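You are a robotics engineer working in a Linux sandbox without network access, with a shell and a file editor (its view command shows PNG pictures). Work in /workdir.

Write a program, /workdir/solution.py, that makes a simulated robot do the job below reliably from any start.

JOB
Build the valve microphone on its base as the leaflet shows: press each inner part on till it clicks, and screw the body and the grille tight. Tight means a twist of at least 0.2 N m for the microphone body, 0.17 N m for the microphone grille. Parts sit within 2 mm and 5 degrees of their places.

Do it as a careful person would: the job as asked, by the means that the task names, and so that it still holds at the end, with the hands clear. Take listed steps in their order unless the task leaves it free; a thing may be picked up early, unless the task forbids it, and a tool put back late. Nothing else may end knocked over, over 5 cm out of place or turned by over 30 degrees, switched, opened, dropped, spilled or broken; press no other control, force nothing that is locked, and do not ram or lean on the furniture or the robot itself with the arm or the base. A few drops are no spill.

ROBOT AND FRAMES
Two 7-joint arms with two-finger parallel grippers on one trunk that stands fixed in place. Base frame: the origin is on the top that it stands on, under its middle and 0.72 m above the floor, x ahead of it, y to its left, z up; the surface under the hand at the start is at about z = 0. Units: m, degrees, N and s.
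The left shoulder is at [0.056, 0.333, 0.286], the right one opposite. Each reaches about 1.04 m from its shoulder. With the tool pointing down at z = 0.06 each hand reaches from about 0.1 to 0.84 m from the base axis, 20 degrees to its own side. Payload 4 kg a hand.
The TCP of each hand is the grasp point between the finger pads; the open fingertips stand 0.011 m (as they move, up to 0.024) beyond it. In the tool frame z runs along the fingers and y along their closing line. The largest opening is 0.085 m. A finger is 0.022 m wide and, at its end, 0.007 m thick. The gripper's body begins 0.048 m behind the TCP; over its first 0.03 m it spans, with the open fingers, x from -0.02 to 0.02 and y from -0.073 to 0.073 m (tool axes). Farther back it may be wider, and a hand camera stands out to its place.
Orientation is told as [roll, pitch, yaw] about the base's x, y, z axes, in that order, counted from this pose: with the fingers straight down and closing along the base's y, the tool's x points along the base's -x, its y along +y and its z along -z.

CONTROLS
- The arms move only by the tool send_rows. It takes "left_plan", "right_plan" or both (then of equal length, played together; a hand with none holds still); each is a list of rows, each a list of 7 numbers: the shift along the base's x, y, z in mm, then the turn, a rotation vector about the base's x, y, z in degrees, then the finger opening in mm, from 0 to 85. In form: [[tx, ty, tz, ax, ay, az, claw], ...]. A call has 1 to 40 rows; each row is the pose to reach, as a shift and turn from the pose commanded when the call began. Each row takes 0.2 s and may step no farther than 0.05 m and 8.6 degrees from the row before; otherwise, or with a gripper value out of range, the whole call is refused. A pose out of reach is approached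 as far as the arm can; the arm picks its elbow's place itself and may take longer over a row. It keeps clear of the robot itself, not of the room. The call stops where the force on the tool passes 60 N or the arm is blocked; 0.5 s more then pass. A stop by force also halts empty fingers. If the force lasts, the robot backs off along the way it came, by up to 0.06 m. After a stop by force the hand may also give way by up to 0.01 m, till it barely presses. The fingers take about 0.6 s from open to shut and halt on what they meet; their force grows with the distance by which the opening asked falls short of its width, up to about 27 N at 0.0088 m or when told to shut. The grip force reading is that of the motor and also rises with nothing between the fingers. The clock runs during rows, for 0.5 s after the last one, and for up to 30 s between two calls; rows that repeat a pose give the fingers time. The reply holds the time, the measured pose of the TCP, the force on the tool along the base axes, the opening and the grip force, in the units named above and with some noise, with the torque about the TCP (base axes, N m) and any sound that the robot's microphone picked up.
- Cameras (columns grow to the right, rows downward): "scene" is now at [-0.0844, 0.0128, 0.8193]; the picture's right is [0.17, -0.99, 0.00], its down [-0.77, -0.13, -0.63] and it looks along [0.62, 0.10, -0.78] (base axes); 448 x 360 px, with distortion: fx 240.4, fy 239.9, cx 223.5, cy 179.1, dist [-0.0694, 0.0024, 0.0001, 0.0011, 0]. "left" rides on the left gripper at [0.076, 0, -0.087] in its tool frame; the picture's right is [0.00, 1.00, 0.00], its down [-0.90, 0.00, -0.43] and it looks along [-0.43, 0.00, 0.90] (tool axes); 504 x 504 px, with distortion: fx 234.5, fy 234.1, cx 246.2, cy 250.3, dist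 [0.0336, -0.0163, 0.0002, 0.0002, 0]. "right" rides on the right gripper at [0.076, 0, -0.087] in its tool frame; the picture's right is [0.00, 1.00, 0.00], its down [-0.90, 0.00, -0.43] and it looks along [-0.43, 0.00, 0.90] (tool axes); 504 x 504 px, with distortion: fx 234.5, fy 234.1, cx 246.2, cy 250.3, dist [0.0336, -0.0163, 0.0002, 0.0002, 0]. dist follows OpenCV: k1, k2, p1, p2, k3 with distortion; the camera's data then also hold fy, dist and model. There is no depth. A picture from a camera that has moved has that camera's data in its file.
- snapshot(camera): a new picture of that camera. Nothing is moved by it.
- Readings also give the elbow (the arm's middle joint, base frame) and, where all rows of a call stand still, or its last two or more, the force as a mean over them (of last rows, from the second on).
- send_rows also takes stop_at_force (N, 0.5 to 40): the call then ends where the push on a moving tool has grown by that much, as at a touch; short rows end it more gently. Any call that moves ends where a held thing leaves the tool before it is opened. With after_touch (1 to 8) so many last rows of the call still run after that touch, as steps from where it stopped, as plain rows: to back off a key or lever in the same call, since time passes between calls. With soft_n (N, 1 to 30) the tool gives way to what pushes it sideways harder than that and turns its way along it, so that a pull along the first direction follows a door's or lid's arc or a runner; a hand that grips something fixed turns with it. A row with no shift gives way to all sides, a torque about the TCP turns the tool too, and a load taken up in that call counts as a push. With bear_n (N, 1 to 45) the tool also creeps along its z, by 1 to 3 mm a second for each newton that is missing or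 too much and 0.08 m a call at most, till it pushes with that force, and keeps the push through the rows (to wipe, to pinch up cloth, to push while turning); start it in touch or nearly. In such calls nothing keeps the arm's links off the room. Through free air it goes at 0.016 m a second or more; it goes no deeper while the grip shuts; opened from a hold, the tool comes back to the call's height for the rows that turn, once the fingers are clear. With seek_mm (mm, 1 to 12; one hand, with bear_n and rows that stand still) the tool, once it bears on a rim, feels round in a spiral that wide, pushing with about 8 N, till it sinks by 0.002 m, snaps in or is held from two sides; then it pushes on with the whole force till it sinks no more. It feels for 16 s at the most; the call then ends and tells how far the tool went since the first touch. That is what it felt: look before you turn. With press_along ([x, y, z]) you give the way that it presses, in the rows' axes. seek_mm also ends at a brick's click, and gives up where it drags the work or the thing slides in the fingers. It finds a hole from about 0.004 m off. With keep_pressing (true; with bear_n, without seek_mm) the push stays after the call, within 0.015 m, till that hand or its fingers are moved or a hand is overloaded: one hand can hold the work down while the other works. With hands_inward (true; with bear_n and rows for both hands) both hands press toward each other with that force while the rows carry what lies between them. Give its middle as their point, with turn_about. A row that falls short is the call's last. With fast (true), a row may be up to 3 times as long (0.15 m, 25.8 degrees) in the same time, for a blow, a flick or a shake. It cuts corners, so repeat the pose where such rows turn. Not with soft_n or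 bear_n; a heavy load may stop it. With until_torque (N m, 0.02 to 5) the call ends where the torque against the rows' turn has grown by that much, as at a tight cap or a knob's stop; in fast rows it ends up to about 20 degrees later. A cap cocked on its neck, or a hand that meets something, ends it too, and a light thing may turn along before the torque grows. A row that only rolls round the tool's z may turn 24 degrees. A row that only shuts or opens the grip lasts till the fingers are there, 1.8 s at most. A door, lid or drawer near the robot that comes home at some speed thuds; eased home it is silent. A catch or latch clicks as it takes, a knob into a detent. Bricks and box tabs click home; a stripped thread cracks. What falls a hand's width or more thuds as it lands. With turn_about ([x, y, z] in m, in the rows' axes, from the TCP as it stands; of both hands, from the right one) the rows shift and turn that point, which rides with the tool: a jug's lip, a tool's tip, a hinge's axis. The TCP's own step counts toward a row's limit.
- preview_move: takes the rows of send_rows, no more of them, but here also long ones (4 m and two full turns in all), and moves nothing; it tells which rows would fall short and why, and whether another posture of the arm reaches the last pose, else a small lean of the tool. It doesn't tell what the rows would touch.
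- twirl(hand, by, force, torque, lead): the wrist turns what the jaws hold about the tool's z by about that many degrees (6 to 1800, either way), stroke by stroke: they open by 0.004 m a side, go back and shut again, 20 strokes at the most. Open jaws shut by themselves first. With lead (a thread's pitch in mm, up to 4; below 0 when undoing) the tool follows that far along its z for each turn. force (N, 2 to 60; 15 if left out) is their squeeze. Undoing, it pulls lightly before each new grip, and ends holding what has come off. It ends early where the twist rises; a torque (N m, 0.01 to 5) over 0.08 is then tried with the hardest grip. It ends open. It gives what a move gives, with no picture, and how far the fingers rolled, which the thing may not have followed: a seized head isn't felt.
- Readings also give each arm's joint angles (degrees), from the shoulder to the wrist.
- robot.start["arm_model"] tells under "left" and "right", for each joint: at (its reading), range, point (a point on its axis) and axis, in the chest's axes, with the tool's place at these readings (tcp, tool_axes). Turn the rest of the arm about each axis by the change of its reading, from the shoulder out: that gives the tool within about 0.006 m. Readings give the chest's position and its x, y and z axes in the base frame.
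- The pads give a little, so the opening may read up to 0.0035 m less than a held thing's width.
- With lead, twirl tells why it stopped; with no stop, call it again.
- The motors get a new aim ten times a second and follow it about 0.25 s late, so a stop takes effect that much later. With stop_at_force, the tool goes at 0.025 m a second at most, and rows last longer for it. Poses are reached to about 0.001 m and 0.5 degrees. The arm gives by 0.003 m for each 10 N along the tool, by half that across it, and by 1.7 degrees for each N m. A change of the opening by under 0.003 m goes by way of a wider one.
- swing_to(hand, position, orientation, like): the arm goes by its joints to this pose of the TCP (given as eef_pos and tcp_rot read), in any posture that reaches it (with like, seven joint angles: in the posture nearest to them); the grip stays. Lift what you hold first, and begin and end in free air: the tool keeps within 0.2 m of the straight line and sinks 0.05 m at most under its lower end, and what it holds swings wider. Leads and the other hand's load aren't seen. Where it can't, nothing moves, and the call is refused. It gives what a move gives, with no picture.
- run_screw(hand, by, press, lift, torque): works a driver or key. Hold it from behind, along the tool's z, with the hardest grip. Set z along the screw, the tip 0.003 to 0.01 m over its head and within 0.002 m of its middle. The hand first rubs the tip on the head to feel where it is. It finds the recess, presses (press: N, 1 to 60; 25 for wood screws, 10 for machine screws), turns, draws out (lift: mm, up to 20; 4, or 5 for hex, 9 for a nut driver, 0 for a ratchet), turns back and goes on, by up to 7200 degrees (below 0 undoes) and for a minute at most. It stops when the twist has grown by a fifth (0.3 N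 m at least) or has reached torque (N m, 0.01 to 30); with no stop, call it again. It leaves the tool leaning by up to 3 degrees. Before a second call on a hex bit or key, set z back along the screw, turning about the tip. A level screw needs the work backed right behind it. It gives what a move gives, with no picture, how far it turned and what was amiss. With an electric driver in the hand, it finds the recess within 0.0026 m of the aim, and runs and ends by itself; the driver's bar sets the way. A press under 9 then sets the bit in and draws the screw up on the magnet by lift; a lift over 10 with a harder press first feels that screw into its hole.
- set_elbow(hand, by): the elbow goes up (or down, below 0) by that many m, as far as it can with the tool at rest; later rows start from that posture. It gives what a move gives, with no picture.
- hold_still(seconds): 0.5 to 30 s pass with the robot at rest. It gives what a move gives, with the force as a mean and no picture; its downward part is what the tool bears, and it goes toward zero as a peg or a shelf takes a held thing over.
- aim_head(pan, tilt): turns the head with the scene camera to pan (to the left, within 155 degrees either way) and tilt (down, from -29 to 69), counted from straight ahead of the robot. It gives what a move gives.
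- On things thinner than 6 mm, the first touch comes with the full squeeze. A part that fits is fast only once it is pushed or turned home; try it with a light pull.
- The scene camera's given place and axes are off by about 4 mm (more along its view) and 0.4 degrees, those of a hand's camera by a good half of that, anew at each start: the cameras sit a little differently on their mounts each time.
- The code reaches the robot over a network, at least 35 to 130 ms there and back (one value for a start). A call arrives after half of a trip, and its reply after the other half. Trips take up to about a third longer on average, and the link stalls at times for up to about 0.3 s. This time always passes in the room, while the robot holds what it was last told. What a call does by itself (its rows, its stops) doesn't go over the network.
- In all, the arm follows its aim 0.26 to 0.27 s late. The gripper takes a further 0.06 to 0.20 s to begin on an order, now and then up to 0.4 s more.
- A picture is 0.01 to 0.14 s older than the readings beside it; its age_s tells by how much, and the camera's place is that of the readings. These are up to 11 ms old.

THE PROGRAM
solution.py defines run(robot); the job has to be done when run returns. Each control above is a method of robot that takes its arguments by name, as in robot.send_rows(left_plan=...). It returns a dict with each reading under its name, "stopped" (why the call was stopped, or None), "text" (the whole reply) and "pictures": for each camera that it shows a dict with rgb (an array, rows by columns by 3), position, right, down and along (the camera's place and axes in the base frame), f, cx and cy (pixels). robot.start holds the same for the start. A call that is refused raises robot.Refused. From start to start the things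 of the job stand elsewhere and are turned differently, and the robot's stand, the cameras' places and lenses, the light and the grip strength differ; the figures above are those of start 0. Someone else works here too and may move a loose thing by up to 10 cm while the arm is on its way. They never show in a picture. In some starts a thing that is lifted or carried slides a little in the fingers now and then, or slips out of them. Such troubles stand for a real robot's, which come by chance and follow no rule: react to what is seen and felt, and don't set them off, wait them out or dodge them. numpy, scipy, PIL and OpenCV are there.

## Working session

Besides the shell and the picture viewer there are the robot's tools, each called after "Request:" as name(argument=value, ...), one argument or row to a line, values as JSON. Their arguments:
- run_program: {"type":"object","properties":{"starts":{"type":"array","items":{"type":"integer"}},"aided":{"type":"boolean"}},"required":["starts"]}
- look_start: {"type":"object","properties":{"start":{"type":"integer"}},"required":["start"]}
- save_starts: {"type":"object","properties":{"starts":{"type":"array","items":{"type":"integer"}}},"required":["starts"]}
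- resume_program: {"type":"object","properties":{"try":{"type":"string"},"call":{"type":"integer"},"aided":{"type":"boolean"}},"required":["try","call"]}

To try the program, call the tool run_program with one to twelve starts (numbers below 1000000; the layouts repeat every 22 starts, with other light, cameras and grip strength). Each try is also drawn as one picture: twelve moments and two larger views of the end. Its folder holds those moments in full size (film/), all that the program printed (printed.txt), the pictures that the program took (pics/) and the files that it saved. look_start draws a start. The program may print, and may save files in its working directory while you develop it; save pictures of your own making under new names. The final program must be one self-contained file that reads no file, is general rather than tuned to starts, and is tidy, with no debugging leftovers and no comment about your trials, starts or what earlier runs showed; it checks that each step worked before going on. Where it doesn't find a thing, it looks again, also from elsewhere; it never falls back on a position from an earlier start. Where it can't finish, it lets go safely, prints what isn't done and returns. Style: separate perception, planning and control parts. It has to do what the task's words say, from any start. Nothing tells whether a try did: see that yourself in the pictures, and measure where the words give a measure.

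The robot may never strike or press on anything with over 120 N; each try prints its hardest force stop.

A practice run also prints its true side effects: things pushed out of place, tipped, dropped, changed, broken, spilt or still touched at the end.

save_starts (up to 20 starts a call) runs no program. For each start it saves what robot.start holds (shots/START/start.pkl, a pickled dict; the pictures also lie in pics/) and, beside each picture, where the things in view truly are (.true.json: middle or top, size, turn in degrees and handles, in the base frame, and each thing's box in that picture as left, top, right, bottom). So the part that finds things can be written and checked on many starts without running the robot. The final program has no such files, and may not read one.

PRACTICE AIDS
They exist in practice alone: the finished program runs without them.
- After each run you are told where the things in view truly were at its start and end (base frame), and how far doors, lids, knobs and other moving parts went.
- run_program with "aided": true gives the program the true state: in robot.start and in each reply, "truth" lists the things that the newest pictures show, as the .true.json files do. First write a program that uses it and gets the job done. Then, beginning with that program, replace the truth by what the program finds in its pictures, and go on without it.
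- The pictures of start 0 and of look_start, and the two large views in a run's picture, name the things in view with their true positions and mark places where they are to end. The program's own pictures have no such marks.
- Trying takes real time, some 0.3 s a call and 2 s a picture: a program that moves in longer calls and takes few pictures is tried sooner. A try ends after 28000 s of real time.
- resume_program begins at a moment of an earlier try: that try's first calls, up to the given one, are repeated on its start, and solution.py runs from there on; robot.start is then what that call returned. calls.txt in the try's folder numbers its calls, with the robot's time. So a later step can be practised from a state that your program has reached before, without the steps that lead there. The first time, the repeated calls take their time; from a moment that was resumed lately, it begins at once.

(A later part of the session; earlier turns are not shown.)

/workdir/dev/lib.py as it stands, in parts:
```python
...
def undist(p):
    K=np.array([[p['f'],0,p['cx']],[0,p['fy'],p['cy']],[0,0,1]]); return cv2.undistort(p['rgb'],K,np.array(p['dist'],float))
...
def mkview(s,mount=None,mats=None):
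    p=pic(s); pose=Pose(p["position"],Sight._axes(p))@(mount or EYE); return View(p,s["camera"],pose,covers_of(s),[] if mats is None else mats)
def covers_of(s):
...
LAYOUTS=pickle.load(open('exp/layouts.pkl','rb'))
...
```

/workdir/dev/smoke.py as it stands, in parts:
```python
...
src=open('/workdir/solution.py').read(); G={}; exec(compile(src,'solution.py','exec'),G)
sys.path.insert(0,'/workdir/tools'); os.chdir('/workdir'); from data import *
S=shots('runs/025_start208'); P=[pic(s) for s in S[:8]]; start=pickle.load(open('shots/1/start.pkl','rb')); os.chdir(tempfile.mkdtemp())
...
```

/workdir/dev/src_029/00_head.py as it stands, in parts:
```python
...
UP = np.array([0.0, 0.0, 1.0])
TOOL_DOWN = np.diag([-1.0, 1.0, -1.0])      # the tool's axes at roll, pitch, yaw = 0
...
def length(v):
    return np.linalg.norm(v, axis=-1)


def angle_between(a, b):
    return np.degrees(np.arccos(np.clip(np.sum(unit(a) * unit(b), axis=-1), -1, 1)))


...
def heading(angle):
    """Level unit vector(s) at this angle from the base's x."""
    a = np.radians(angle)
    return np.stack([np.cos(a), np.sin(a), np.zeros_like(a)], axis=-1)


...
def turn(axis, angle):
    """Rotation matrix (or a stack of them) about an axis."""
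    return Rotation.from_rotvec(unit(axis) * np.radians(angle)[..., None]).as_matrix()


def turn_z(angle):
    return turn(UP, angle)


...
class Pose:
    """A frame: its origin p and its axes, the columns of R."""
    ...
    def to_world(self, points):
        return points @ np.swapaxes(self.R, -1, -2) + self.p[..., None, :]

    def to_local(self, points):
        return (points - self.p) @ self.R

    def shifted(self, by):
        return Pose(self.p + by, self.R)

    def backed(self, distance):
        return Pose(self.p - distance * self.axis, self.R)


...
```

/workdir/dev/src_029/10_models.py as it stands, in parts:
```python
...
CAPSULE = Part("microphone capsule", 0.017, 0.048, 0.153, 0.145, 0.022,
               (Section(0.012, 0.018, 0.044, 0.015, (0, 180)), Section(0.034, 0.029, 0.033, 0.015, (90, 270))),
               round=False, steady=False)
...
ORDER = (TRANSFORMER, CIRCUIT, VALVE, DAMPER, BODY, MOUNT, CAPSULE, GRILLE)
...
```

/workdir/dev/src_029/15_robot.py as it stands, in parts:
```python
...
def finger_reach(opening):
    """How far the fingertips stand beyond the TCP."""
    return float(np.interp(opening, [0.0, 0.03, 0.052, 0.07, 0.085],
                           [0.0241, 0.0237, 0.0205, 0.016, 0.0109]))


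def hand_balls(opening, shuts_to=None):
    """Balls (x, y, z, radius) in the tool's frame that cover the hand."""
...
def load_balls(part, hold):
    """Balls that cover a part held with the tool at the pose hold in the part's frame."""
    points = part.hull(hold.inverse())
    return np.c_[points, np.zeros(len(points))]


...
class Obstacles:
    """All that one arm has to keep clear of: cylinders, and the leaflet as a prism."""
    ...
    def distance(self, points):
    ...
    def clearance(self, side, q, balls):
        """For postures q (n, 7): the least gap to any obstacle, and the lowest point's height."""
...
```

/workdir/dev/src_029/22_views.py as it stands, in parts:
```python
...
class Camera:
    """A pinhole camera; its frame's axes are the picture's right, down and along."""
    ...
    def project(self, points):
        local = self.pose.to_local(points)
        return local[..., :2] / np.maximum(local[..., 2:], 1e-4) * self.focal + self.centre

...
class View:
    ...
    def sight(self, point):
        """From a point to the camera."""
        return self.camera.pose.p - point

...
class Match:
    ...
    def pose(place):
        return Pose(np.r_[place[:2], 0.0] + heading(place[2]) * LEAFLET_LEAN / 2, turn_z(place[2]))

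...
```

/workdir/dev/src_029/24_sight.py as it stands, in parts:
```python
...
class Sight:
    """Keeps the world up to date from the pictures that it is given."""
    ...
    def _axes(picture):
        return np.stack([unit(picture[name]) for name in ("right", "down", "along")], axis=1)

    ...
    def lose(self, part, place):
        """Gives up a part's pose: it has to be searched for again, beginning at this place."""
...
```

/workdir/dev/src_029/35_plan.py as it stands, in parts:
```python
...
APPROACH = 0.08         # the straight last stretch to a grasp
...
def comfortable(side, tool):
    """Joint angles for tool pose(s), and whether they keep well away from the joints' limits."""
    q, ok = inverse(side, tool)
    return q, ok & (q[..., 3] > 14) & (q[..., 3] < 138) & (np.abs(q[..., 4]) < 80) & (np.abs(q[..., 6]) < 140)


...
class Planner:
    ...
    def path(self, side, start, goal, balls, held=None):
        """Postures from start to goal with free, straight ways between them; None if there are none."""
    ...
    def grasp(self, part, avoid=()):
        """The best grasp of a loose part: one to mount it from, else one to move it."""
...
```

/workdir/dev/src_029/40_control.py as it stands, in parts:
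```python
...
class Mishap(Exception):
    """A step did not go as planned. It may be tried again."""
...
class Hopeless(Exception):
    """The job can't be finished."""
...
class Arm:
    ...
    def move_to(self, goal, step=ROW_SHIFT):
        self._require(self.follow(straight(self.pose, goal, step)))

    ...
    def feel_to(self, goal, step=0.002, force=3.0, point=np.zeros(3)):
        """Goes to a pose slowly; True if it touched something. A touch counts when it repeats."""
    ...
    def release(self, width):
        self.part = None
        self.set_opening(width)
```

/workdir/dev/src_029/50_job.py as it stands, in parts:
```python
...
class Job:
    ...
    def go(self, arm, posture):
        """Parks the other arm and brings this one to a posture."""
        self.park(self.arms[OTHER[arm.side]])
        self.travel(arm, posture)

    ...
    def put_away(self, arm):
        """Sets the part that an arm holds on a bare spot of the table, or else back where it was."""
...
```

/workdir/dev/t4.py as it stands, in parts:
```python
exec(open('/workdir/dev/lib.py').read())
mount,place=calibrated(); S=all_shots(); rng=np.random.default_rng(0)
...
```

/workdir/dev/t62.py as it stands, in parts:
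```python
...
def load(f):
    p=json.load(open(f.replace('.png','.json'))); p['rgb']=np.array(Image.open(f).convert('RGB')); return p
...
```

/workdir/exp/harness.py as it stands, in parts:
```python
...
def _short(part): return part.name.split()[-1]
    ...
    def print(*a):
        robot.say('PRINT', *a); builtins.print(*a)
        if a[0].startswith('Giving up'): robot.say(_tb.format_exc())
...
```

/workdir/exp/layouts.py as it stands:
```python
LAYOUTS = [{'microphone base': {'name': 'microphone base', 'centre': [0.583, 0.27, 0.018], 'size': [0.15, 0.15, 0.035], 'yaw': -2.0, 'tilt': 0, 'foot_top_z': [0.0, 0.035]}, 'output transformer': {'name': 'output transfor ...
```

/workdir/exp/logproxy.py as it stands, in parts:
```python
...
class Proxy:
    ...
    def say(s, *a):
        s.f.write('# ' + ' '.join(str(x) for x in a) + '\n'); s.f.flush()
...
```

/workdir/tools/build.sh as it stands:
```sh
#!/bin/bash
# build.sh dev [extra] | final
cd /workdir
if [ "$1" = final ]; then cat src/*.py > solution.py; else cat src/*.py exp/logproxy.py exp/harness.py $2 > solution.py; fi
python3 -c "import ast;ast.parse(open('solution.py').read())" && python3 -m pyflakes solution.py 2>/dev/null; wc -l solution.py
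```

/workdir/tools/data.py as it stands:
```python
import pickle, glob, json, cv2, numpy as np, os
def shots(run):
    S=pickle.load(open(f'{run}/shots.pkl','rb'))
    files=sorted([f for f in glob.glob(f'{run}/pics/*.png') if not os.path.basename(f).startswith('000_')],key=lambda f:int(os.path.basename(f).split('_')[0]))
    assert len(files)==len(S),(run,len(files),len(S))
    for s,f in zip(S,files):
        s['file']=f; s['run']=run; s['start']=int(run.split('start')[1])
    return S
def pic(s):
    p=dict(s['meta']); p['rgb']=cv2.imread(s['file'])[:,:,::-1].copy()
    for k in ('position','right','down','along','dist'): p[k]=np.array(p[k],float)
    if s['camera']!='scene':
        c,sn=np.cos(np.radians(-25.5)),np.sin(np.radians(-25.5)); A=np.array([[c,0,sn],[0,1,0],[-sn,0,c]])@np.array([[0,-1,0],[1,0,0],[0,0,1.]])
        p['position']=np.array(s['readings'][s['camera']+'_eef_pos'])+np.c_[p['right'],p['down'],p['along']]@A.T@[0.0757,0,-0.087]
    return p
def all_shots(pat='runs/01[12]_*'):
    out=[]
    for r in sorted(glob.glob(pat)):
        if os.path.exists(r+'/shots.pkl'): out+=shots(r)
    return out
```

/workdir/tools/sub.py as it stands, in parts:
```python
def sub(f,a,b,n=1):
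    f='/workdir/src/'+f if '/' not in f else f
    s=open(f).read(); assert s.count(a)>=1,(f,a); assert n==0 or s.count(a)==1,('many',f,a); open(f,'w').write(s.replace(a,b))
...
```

View /workdir/dev/cap1012.png

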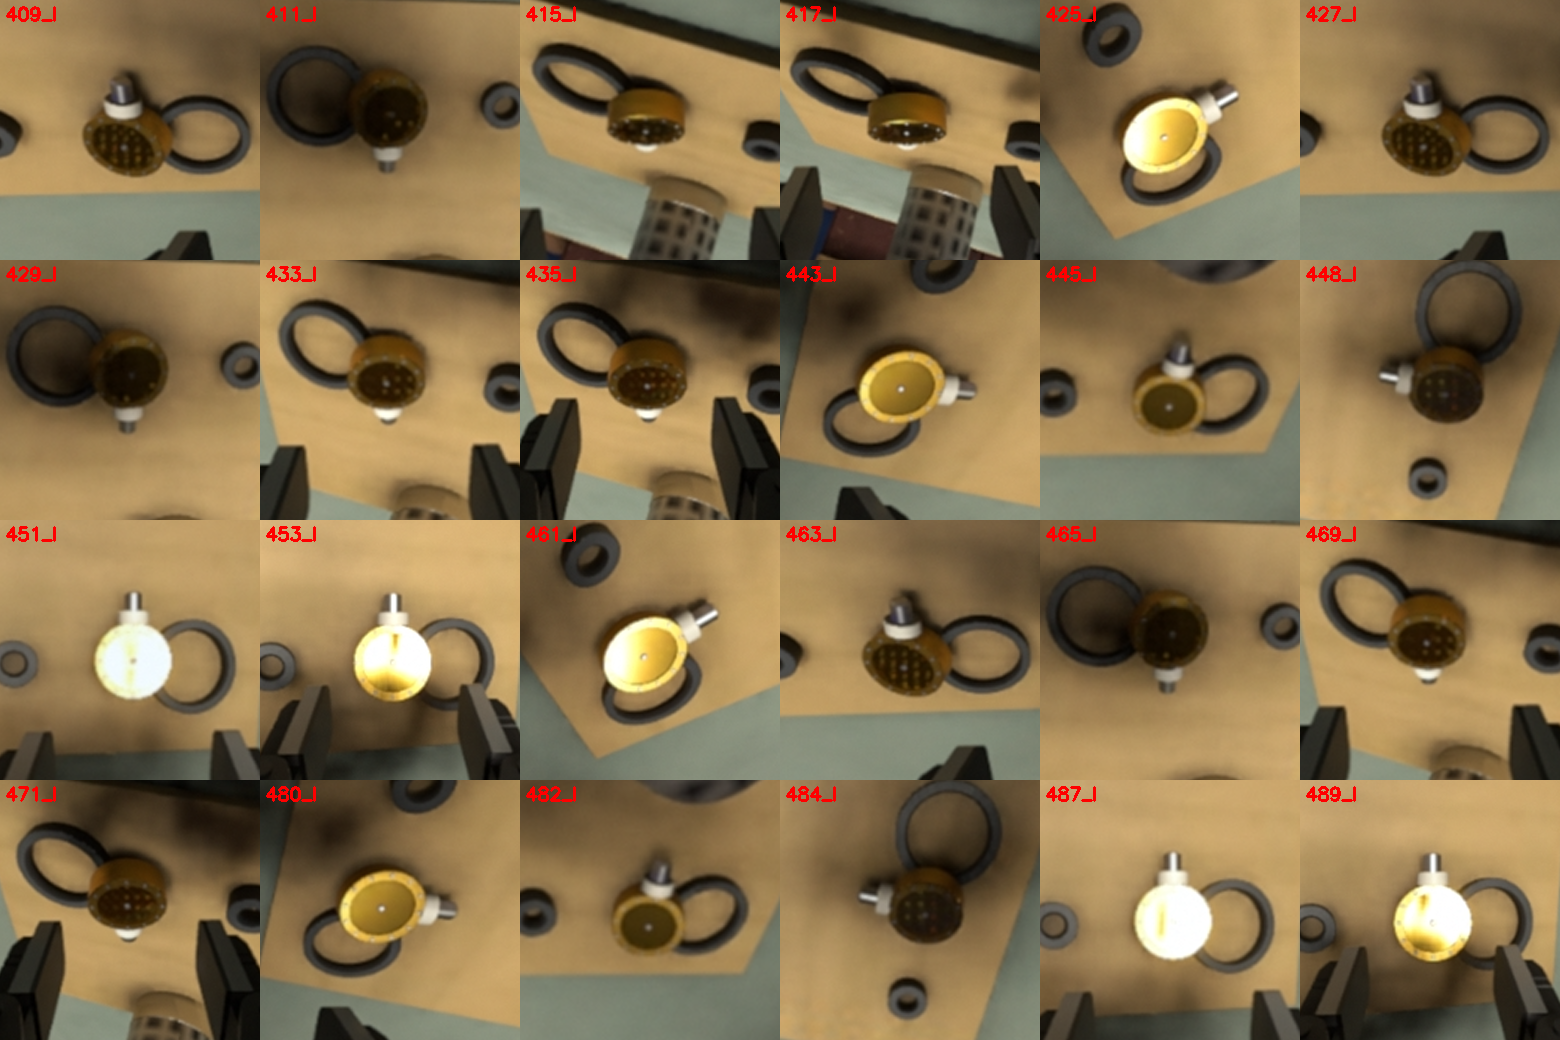

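```bash
cd /workdir && tools/build.sh dev; cat exp/x_drop.py
```

```text
2339 solution.py
CAP = 3000
def _tweak(job):
    """Practice only: lets go of some parts in mid-carry, to exercise the recovery."""
    rng = np.random.default_rng(int(job.rig.readings['pictures']['scene']['rgb'][::9, ::9].sum()))
    todo = {3, 5} | set(rng.choice([0, 1, 2, 4, 6, 7], 2, replace=False).tolist())
    for arm in job.arms.values():
        def travel(path, arm=arm, orig=arm.travel):
            if arm.part is None or ORDER.index(arm.part) not in todo: return orig(path)
            todo.remove(ORDER.index(arm.part))
            k = int(rng.integers(0, min(2, len(path) - 1))); d = path[k + 1] - path[k]; f = rng.uniform(0.25, 0.8)
            orig(list(path[:k + 1]) + [path[k] + f * d])
            part, claw = arm.part, arm.claw; arm.part = None; arm.claw = min(claw + 0.02, 0.085)
            job.rig.robot.say('TESTDROP', part.name, np.round(arm.pose.p, 3).tolist())
            g = min(0.2, 14 / np.abs(d).max())
            arm.follow(forward(arm.side, np.linspace(path[k] + f * d, path[k] + (f + g) * d, 6)[1:])[2])
            arm.part, arm.claw = part, claw
            arm.stay(4)
            raise Mishap('test drop failed')
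        arm.travel = travel
```

Request:
run_program(
  starts=[1012,1000],
  aided=true,
)

```text
start 1012: the program ran to its end; ended at 879 s after 402 calls; force stops 0; side effects: none; picture: runs/031_start1012/film.png
truly, at the start (base frame, m): microphone base middle [0.583, 0.27, 0.018], turned -2.0 degrees; output transformer middle [0.83, 0.319, 0.017], turned -167.0 degrees; round circuit board middle [0.77, 0.173, 0.01], turned 152.0 degrees; microphone valve middle [1.013, 0.03, 0.027], turned -152.0 degrees; valve damper middle [0.595, 0.018, 0.008], turned 131.0 degrees; microphone body middle [0.399, 0.327, 0.057], turned -36.0 degrees; capsule mount middle [0.338, 0.236, 0.011], turned 136.0 degrees; microphone capsule middle [0.341, 0.127, 0.033], turned 45.0 degrees; microphone grille middle [0.367, 0.053, 0.046], turned -142.0 degrees; microphone shell board middle [0.342, 0.122, 0.01], turned -176.0 degrees; microphone leaflet middle [0.751, -0.184, 0.133], turned -159.0 degrees
truly, at the end (base frame, m): microphone base middle [0.583, 0.27, 0.018], turned -2.0 degrees; microphone body middle [0.583, 0.27, 0.082], turned -36.0 degrees; microphone grille middle [0.583, 0.27, 0.166], turned -95.0 degrees
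The microphone is built.

start 1000: the program ran to its end; ended at 893 s after 393 calls; force stops 0; side effects: none; picture: runs/031_start1000/film.png
truly, at the start (base frame, m): microphone base middle [0.598, 0.225, 0.018], turned 173.0 degrees; output transformer middle [0.607, 0.073, 0.017], turned -61.0 degrees; round circuit board middle [0.724, 0.08, 0.01], turned -139.0 degrees; microphone valve middle [0.922, 0.252, 0.027], turned 31.0 degrees; valve damper middle [0.907, 0.068, 0.017], turned -87.0 degrees; microphone body middle [0.135, 0.001, 0.057], turned -25.0 degrees; capsule mount middle [0.363, 0.139, 0.011], turned 164.0 degrees; microphone capsule middle [0.128, 0.177, 0.024], turned -61.0 degrees; microphone grille middle [0.193, 0.132, 0.046], turned -14.0 degrees; microphone leaflet middle [0.586, -0.201, 0.133], turned 178.0 degrees; microphone shell board middle [0.218, 0.143, 0.01], turned 178.0 degrees
truly, at the end (base frame, m): microphone base middle [0.599, 0.225, 0.018], turned 173.0 degrees; microphone body middle [0.599, 0.225, 0.082], turned -52.0 degrees; microphone grille middle [0.599, 0.225, 0.166], turned 23.0 degrees
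The microphone is built.
```

```bash
cd /workdir && cat > dev/t65.py <<'EOF'
exec(open('/workdir/dev/lib.py').read())
import json
from PIL import Image
def plan(f,t):
    p=json.load(open(f.replace('.png','.json'))); p['rgb']=np.array(Image.open(f).convert('RGB'))
    cam=Camera(Pose(np.array(p['position']),Sight._axes(p)),np.array([p['f'],p['fy']]),np.array([p['cx'],p['cy']]),(504,504))
    y,x=np.mgrid[150:-150:-0.5,-150:150:0.5]/1000
    P=Pose(np.r_[t['centre'][:2],0.014],turn_z(float(t['yaw']))).to_world(np.stack([x,y,0*x],-1).reshape(-1,3))
    return cv2.remap(undist(p),np.float32(cam.project(P).reshape(600,600,2)),None,cv2.INTER_LINEAR)[:,:,::-1].copy(),cam
out=[]
for name in ('microphone shell board','microphone insides board'):
  for run,k in (('runs/030_start1014',2),('runs/030_start1017',5)):
    t=LAYOUTS[k][name]; print(t); best=None
    for f in sorted(glob.glob(run+'/pics/*t.png'))[20:]:
        j=json.load(open(f.replace('.png','.json'))); d=np.array(j['position'])-t['centre']; c=angle_between(d,UP)+0.7*angle_between(-d,j['along'])
        if best is None or c<best[0]: best=(c,f)
    out.append(plan(best[1],t)[0][::2,::2])
cv2.imwrite('dev/boards.png',np.hstack(out))
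EOF
python3 dev/t65.py
```

```text
{'name': 'microphone shell board', 'centre': [0.48, 0.23, 0.01], 'size': [0.17, 0.17, 0.019], 'yaw': 90.0, 'tilt': 0, 'foot_top_z': [0.0, 0.019]}
{'name': 'microphone shell board', 'centre': [0.703, 0.324, 0.01], 'size': [0.17, 0.17, 0.019], 'yaw': 47.0, 'tilt': 0, 'foot_top_z': [0.0, 0.019]}
{'name': 'microphone insides board', 'centre': [0.48, -0.39, 0.009], 'size': [0.16, 0.16, 0.017], 'yaw': 90.0, 'tilt': 0, 'foot_top_z': [0.0, 0.017]}
{'name': 'microphone insides board', 'centre': [0.246, -0.147, 0.009], 'size': [0.16, 0.16, 0.017], 'yaw': 37.0, 'tilt': 0, 'foot_top_z': [0.0, 0.017]}
```

View /workdir/dev/boards.png

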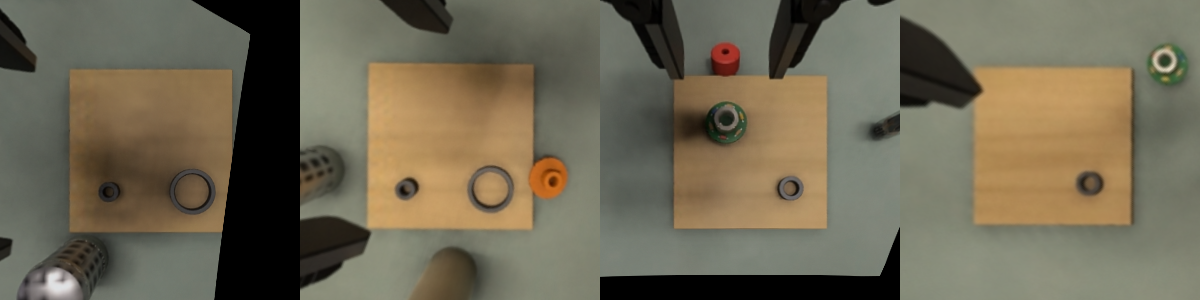

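```bash
cd /workdir && diff -r src dev/src_029 && echo "src unchanged since the 22 unaided tries"; cp dev/final_029.py solution.py; grep -n "def clearing" -B12 -A5 src/35_plan.py; grep -n "def take" -A30 src/50_job.py; grep -n "====== microphone capsule" -A75 runs/031_start1000/log.txt | grep -v "swing_to" | cut -c1-330 | tail -42
```

```text
src unchanged since the 22 unaided tries
61-    origin: Pose            # where the part is taken from
62-    hold: Pose              # the tool in the part's frame
63-    width: float
64-    opening: float
65-    cost: float
66-    tilt: float = 0.0       # the least tilt at which the part can be set down from this grasp
67-    spot: Pose = None       # where to set it down, if it can't be mounted from this grasp
68-
69-    @property
70-    def slanted(self):
71-        return self.hold.tilt < 175
72-
73:    def clearing(self, part):
74-        """How far the tool has to be drawn back for the fingertips to be past the part."""
75-        return min(finger_reach(self.width) - load_balls(part, self.hold)[:, 2].min() + 0.004, APPROACH)
76-
77-
78-class Planner:
179:    def take(self, part, grasp):
180-        """Grips a part and lifts it. False if a last look shows it elsewhere than planned."""
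181-        arm, planned = self.arms[grasp.side], grasp.origin
182-        arm.claw = grasp.opening
183-        self.go(arm, inverse(arm.side, (planned @ grasp.hold).backed(APPROACH))[0])
184-        if not self.measure(part, arm) or length(self.world.places[part].p - planned.p) > 0.004:
185-            return False
186-        pose = self.world.places[part]
187-        tool = pose @ grasp.hold
188-        clearing = grasp.clearing(part)
189-        arm.move_to(tool.backed(clearing + 0.008), 0.025)
190-        if not self.measure(part, arm) or length(self.world.places[part].p - pose.p) > 0.003:
191-            arm.move_to(tool.backed(APPROACH))
192-            return False
193-        for back in (clearing / 2, 0.0):
194-            if arm.feel_to(tool.backed(back), 0.004):
195-                arm.move_to(tool.backed(APPROACH))
196-                raise Mishap(f"the fingers met something on their way to the {part.name}")
197-        if not arm.grip(part, grasp):
198-            arm.release(grasp.opening)
199-            arm.move_to(tool.backed(APPROACH))
200-            raise Mishap(f"the fingers did not close on the {part.name}")
201-        miss = arm.pose.to_local(tool.p) * [1.0, 0.0, 1.0]
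202-        grasp.hold = grasp.hold.shifted(-grasp.hold.R @ miss)
203-        arm.move_to(arm.pose.shifted(LIFT * UP), 0.012)
204-        return True
205-
206-    def set_down(self, arm, stand):
207-        """Sets the held part on the table and draws the hand back. If it is tilted, it may topple."""
208-        part, grasp = arm.part, arm.grasp
209-        tool = stand @ grasp.hold
383-291 snapshot left look microphone capsule
385-293 snapshot left look microphone capsule
386-# settle capsule True [0.83, 1.06] err=[0.1, -0.4, -0.0] tilt 0/0
387-# grasp ('left', 5.4, 0.012, 0.036, 'slant 30', None, 0.0) 0.1s
389-295 t=641.7  l 3x[0.0,0.0,0.0,0.0,0.0,0.0,36.0]  p=[0.1486,0.1388,0.1212] r=[-0.2,-29.9,118.5] F=[-0.3,-0.4,1.4] M=[0.0,0.0,-0.01] o=0.0355 q=[63,28,-1,120,0,62,-2] 
390-296 snapshot left pre microphone capsule
391-# settle capsule True [0.9] err=[0.2, -0.2, -0.0] tilt 0/0
392-297 t=643.1  l 3x[-9.6,18.0,-35.0,0.0,0.2,-0.1,36.0]  p=[0.1368,0.1585,0.0872] r=[0.3,-30.1,118.3] F=[0.5,0.2,0.0] M=[-0.01,0.02,0.01] o=0.0355 q=[62,32,-2,125,-1,53,-2] 
393-298 snapshot left pre microphone capsule
394-# settle capsule True [0.95] err=[0.1, -0.3, -0.0] tilt 0/0
395-299 t=645.3  l 7x[-3.5,8.8,-21.7,0.0,0.0,0.0,36.0] {'stop_at_force': 3.0} p=[0.1357,0.166,0.0652] r=[0.3,-30.1,118.3] F=[-0.1,0.4,1.0] M=[0.01,-0.02,0.0] o=0.0355 q=[62,35,-2,127,0,48,-2] 
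396-300 t=647.0  l 6x[-6.2,8.3,-13.5,0.0,0.0,0.0,36.0] {'stop_at_force': 3.0} p=[0.1292,0.1744,0.0512] r=[0.3,-30.1,118.3] F=[0.1,0.0,0.7] M=[-0.01,-0.01,0.0] o=0.0355 q=[62,36,-2,130,0,44,-2] 
397-301 t=648.6  l 3x[0.0,0.0,0.0,0.0,0.0,0.0,2.0]  p=[0.1292,0.1743,0.0512] r=[0.3,-30.1,118.3] F=[-0.1,-0.7,0.1] M=[0.01,0.0,0.05] o=0.0121 q=[62,36,-2,130,0,44,-2] 
398-302 t=650.0  l 4x[0.0,0.0,30.0,0.0,0.0,0.0,2.0]  p=[0.1292,0.1743,0.0812] r=[0.3,-30.1,118.3] F=[0.2,-1.6,-0.1] M=[-0.01,-0.04,0.0] o=0.0121 q=[62,32,-2,129,0,50,-2] 
402-306 snapshot left base
403-# held capsule err=[-0.5, 0.0, 3.6] tilt 47/41
404-# settle base True [1.06] err=[-0.4, -0.3, -0.5] tilt 0/0
407-309 t=666.0  l 5x[-0.3,0.5,-15.1,0.0,0.0,0.0,2.0] {'stop_at_force': 3.0} p=[0.5993,0.222,0.2151] r=[0.1,-30.0,112.3] F=[0.2,0.2,-0.3] M=[0.0,0.03,0.01] o=0.0121 q=[22,54,0,46,21,102,45] 
408-310 t=667.1  l 3x[0.3,0.2,-3.9,0.0,0.0,0.0,2.0] {'stop_at_force': 3.0} p=[0.6001,0.2232,0.2106] r=[0.2,-30.0,112.3] F=[0.7,-0.2,-1.1] M=[-0.01,0.02,0.0] o=0.0121 q=[22,54,0,46,21,101,45] 
409-311 t=668.3  l 3x[-0.4,-0.9,-3.4,0.0,0.0,0.0,2.0] {'stop_at_force': 3.0} p=[0.5995,0.2222,0.2076] r=[0.1,-30.0,112.3] F=[0.0,0.4,-0.3] M=[-0.02,-0.02,0.03] o=0.0121 q=[22,54,0,47,21,101,45] 
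410-312 t=669.4  l 10x[0.1,0.0,-17.4,0.0,0.0,0.0,2.0] {'stop_at_force': 3.0} p=[0.5998,0.2223,0.2069] r=[0.1,-30.0,112.3] F=[0.4,0.1,0.9] M=[0.03,-0.02,0.01] o=0.0121 q=[22,54,0,47,21,101,45] ['stopped in row 3 (left hand): the force on the tool changed by as much as was asked']
411-313 t=670.6  l 10x[-0.2,-0.1,-16.7,0.0,0.0,0.0,2.0] {'stop_at_force': 3.0} p=[0.5998,0.2222,0.2068] r=[0.1,-30.0,112.3] F=[0.8,0.0,1.4] M=[0.02,-0.02,-0.01] o=0.0121 q=[22,54,0,47,21,101,45] ['stopped in row 3 (left hand): the force on the tool changed by as much as was asked']
412-314 t=676.7  l 6x[0.0,0.0,0.0,0.0,0.0,0.0,2.0] {'bear_n': 18,'seek_mm': 4,'press_along': [0.0,0.0,-1.0]} p=[0.5997,0.2187,0.1986] r=[-1.5,-29.5,112.7] F=[0.1,-0.8,1.5] M=[0.01,0.0,0.0] o=0.0121 q=[23,53,0,50,22,98,43] ['the left tool went since the first touch: [-0.0002,-0.0035,-0.0081]','stopped in row 6 (left hand): it san
413-315 t=678.3  l 5x[0.0,0.0,31.6,0.0,0.0,0.0,2.0]  p=[0.6009,0.2181,0.2298] r=[-1.5,-29.4,112.7] F=[0.3,0.4,-0.9] M=[0.0,0.03,-0.01] o=0.0121 q=[23,52,0,45,22,102,45] 
414-316 t=679.6  l 4x[0.1,0.6,-14.6,0.1,1.4,0.1,2.0] {'stop_at_force': 3.0} p=[0.5997,0.2187,0.2142] r=[0.0,-29.9,111.9] F=[0.0,-0.6,-0.7] M=[-0.01,0.0,-0.01] o=0.0121 q=[23,54,0,46,22,102,45] 
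415-317 t=680.8  l 3x[1.2,0.1,-3.0,0.0,0.0,0.0,2.0] {'stop_at_force': 3.0} p=[0.6011,0.2187,0.2118] r=[0.0,-29.9,111.9] F=[-0.2,-0.8,-0.7] M=[0.0,0.0,0.0] o=0.0121 q=[23,54,0,46,22,102,45] 
416-318 t=682.2  l 4x[-0.2,0.1,-4.6,0.0,0.0,0.0,2.0] {'stop_at_force': 3.0} p=[0.6014,0.2199,0.2071] r=[-0.1,-29.9,111.9] F=[0.4,0.1,-1.1] M=[-0.01,0.0,-0.01] o=0.0121 q=[23,54,0,46,22,101,45] 
417-319 t=683.6  l 10x[-0.6,-1.1,-16.9,0.0,0.0,0.0,2.0] {'stop_at_force': 3.0} p=[0.6007,0.2194,0.2035] r=[0.0,-29.7,111.9] F=[1.7,-1.3,-0.7] M=[-0.11,-0.03,-0.01] o=0.0121 q=[23,54,-1,47,21,100,45] ['stopped in row 4 (left hand): the force on the tool changed by as much as was asked']
418-320 t=685.3  l 8x[0.1,-0.4,-13.3,0.0,0.0,0.0,2.0] {'stop_at_force': 3.0} p=[0.601,0.2192,0.1987] r=[0.0,-29.9,111.9] F=[-0.3,0.3,0.1] M=[-0.01,-0.02,-0.01] o=0.0121 q=[23,54,-1,47,22,100,45] ['stopped in row 6 (left hand): the force on the tool changed by as much as was asked']
419-321 t=686.5  l 6x[-0.1,-0.4,-8.5,0.0,0.0,0.0,2.0] {'stop_at_force': 3.0} p=[0.601,0.2192,0.1987] r=[0.0,-29.9,111.9] F=[0.2,0.2,1.7] M=[-0.01,-0.01,-0.02] o=0.0121 q=[23,54,-1,47,22,100,45] ['stopped in row 3 (left hand): the force on the tool changed by as much as was asked']
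420-322 t=692.9  l 6x[0.0,0.0,0.0,0.0,0.0,0.0,2.0] {'bear_n': 18,'seek_mm': 7,'press_along': [0.0,0.0,-1.0]} p=[0.6,0.221,0.1981] r=[0.0,-28.4,111.8] F=[-1.1,1.0,0.2] M=[-0.2,-0.07,-0.04] o=0.0121 q=[22,53,-1,49,21,98,45] ['the left tool went since the first touch: [-0.0011,0.002,-0.0005]','heard: snap','stopped in row 6 (left h
421-323 t=694.5  l 3x[0.0,0.0,0.0,0.0,0.0,0.0,28.0]  p=[0.6,0.2209,0.198] r=[-0.2,-28.8,111.9] F=[0.3,-0.6,-0.9] M=[-0.01,0.05,-0.01] o=0.0279 q=[22,53,-1,49,21,98,44] 
422-324 t=695.7  l 3x[0.0,0.0,40.0,0.0,0.0,0.0,28.0]  p=[0.6019,0.2212,0.2392] r=[-0.2,-28.8,111.9] F=[-0.1,0.5,-0.5] M=[0.0,0.05,-0.01] o=0.0279 q=[22,52,-1,44,21,104,47] 
425-327 t=701.7  l 3x[0.0,0.0,0.0,0.0,0.0,0.0,0.0]  p=[0.5984,0.2244,0.2388] r=[-0.2,-0.2,172.0] F=[-0.2,0.0,0.3] M=[0.01,0.0,0.01] o=0.0 q=[11,36,1,69,0,76,-3] 
426-328 t=702.6  l 2x[0.2,0.3,-6.7,-0.2,-0.2,-0.0,0.0]  p=[0.5985,0.224,0.2327] r=[0.3,0.4,172.0] F=[0.0,1.0,0.0] M=[-0.01,-0.01,0.05] o=0.0 q=[11,36,1,70,-1,74,-2] 
427-329 t=705.4  l 12x[0.1,0.7,-20.6,0.0,0.0,0.0,0.0] {'stop_at_force': 3.0} p=[0.5983,0.2256,0.2165] r=[0.3,0.4,172.0] F=[-1.0,-0.1,0.6] M=[-0.01,0.0,-0.01] o=0.0 q=[11,36,0,72,-1,71,-2] ['stopped in row 11 (left hand): the force on the tool changed by as much as was asked']
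428-330 t=706.5  l 4x[0.3,-0.9,-4.4,0.0,0.0,0.0,0.0] {'stop_at_force': 3.0} p=[0.5985,0.2255,0.2165] r=[0.3,0.4,172.0] F=[0.3,-0.7,0.6] M=[-0.05,0.0,0.0] o=0.0 q=[11,36,0,72,-1,71,-2] ['stopped in row 3 (left hand): the force on the tool changed by as much as was asked']
429-331 t=707.5  l 2x[0.1,-0.8,30.6,0.4,0.4,0.0,0.0]  p=[0.6009,0.2249,0.2471] r=[-0.2,-0.1,172.0] F=[-0.4,-0.2,-0.5] M=[-0.01,0.01,0.0] o=0.0 q=[11,36,1,67,0,77,-3] 
430-# TOP capsule -0.6
431-# ====== microphone grille {'name': 'microphone grille', 'centre': [0.193, 0.132, 0.046], 'size': [0.052, 0.052, 0.074], 'yaw': -14.0, 'tilt': 0, 'foot_top_z': [0.009, 0.084]}
434-334 t=713.1  l 3x[0.0,0.0,0.0,0.0,0.0,0.0,85.0]  p=[0.2151,0.0943,0.1476] r=[-16.7,-19.0,166.8] F=[-0.8,-0.4,-0.9] M=[-0.02,-0.01,-0.06] o=0.0854 q=[56,28,-1,109,0,68,-40] 
435-335 snapshot left look microphone grille
```

```bash
cd /workdir && cat > /tmp/e4.py <<'EOF'
import sys; sys.path.insert(0,'/workdir/tools')
from sub import *
sub('35_plan.py','''        return min(finger_reach(self.width) - load_balls(part, self.hold)[:, 2].min() + 0.004, APPROACH)
''','''        return min(finger_reach(self.width) - load_balls(part, self.hold)[:, 2].min() + 0.004, APPROACH)

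    def spare_depth(self, part):
        """How far the tool may stop short of this grasp and still hold the part."""
        section = next(section for section in part.sections if section.width == self.width)
        x, _, z = self.hold.to_local(np.linspace(section.low, section.high, 40)[:, None] * UP).T
        return min(finger_reach(self.width) - z[np.abs(x) < 0.011].mean() + 0.001, 0.01)
''')
sub('50_job.py','''        for back in (clearing / 2, 0.0):
            if arm.feel_to(tool.backed(back), 0.004):
                arm.move_to(tool.backed(APPROACH))
                raise Mishap(f"the fingers met something on their way to the {part.name}")
''','''        if any(arm.feel_to(tool.backed(back), 0.004) for back in (clearing / 2, 0.0)):
            advance = finger_reach(grasp.width) - finger_reach(grasp.opening)       # of the fingertips as they shut
            arm.move_to(arm.pose.backed(advance))
            if length(arm.pose.p - tool.p) > grasp.spare_depth(part):
                arm.move_to(tool.backed(APPROACH))
                raise Mishap(f"the fingers met something on their way to the {part.name}")
''')
sub('35_plan.py','''        x, _, z = self.hold.to_local(np.linspace(section.low, section.high, 40)[:, None] * UP).T
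        return min(finger_reach(self.width) - z[np.abs(x) < 0.011].mean() + 0.001, 0.01)
''','''        x, _, z = self.hold.to_local(np.linspace(section.low, section.high, 40)[:, None] * UP).T
        depths = finger_reach(self.width) - z[np.abs(x) < 0.011]
        return min(depths[depths > 0].mean() + 0.001, 0.01)
''')
EOF
python3 /tmp/e4.py
cat > exp/x_ring.py <<'EOF'
CAP = 1500
def _tweak(job):
    """Practice only: lets parts go just over the boards' rings and edges, then fetches them again."""
    robot = job.rig.robot; say = robot.say
    rng = np.random.default_rng(int(job.rig.readings['pictures']['scene']['rgb'][::9, ::9].sum()))
    install, state = job.install, {}
    def target(arm):
        part = arm.part; ob = Obstacles(job.world, arm.side, without=(part,))
        for _ in range(300):
            name, off, r = [('microphone shell board', (0.042, -0.04), 0.024), ('microphone shell board', (0.042, -0.04), 0.024), ('microphone shell board', (-0.042, -0.04), 0.011), ('microphone insides board', (0.04, -0.037), 0.013)][rng.integers(4)]
            t = robot.T.get(name)
            if t is None: continue
            c = np.r_[t['centre'][:2], 0] + turn_z(float(t['yaw'])) @ np.r_[off, 0] + heading(rng.uniform(0, 360)) * (r + part.radius * rng.uniform(-0.3, 0.7))
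            if ob.distance(c + 0.03 * UP) < 0.055: continue
            R = turn(heading(rng.uniform(0, 360)), rng.uniform(15, 50)) @ turn_z(rng.uniform(0, 360)) @ TOOL_DOWN
            Rp = R @ arm.grasp.hold.R.T; pose = Pose(c - Rp[:, 2] * part.height * (0.6 if part is CAPSULE else 0.5), Rp)
            tool = pose @ arm.grasp.hold
            balls = np.concatenate([hand_balls(arm.grasp.opening), arm.balls()])
            tool = tool.shifted((0.023 - (tool.to_world(balls[:, :3])[:, 2] - balls[:, 3]).min()) * UP)
            qs = [comfortable(arm.side, s) for s in (tool, tool.backed(APPROACH))]
            if all(ok for q, ok in qs) and ob.clearance(arm.side, np.array([q for q, ok in qs]), balls)[0].min() > 0.02: return qs[0][0]
    def mount(arm):
        part = arm.part
        say('RESULT fetched', _short(part), state['left'])
        q = target(arm) if state['left'] else None
        if q is None:
            state['left'] = -1; return job.put_away(arm)
        job.go(arm, q); arm.release(arm.grasp.opening); place = arm.pose.p * [1, 1, 0]
        state['left'] -= 1; job.sight.lose(part, place)
        arm.move_to(arm.pose.backed(APPROACH)); say('TESTDROP', part.name)
    def run_all(first):
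        for part, n in [(CAPSULE, 3)] + [(ORDER[i], 2) for i in rng.permutation([0, 1, 2, 3, 5])[:2]]:
            state['left'] = n
            while state['left'] >= 0:
                try: install(part)
                except Hopeless as e:
                    say('RESULT FAILED', _short(part), e, robot.T.get(part.name)); break
        raise Hopeless('test over')
    job.mount, job.install = mount, run_all
EOF
tools/build.sh dev exp/x_ring.py && python3 dev/smoke.py 2>&1 | tail -3 | cut -c1-200
```

```text
2387 solution.py
# PRINT Not mounted: output transformer, round circuit board, microphone valve, valve damper, microphone body, capsule mount, microphone capsule, micr
# cpu 3.3
```

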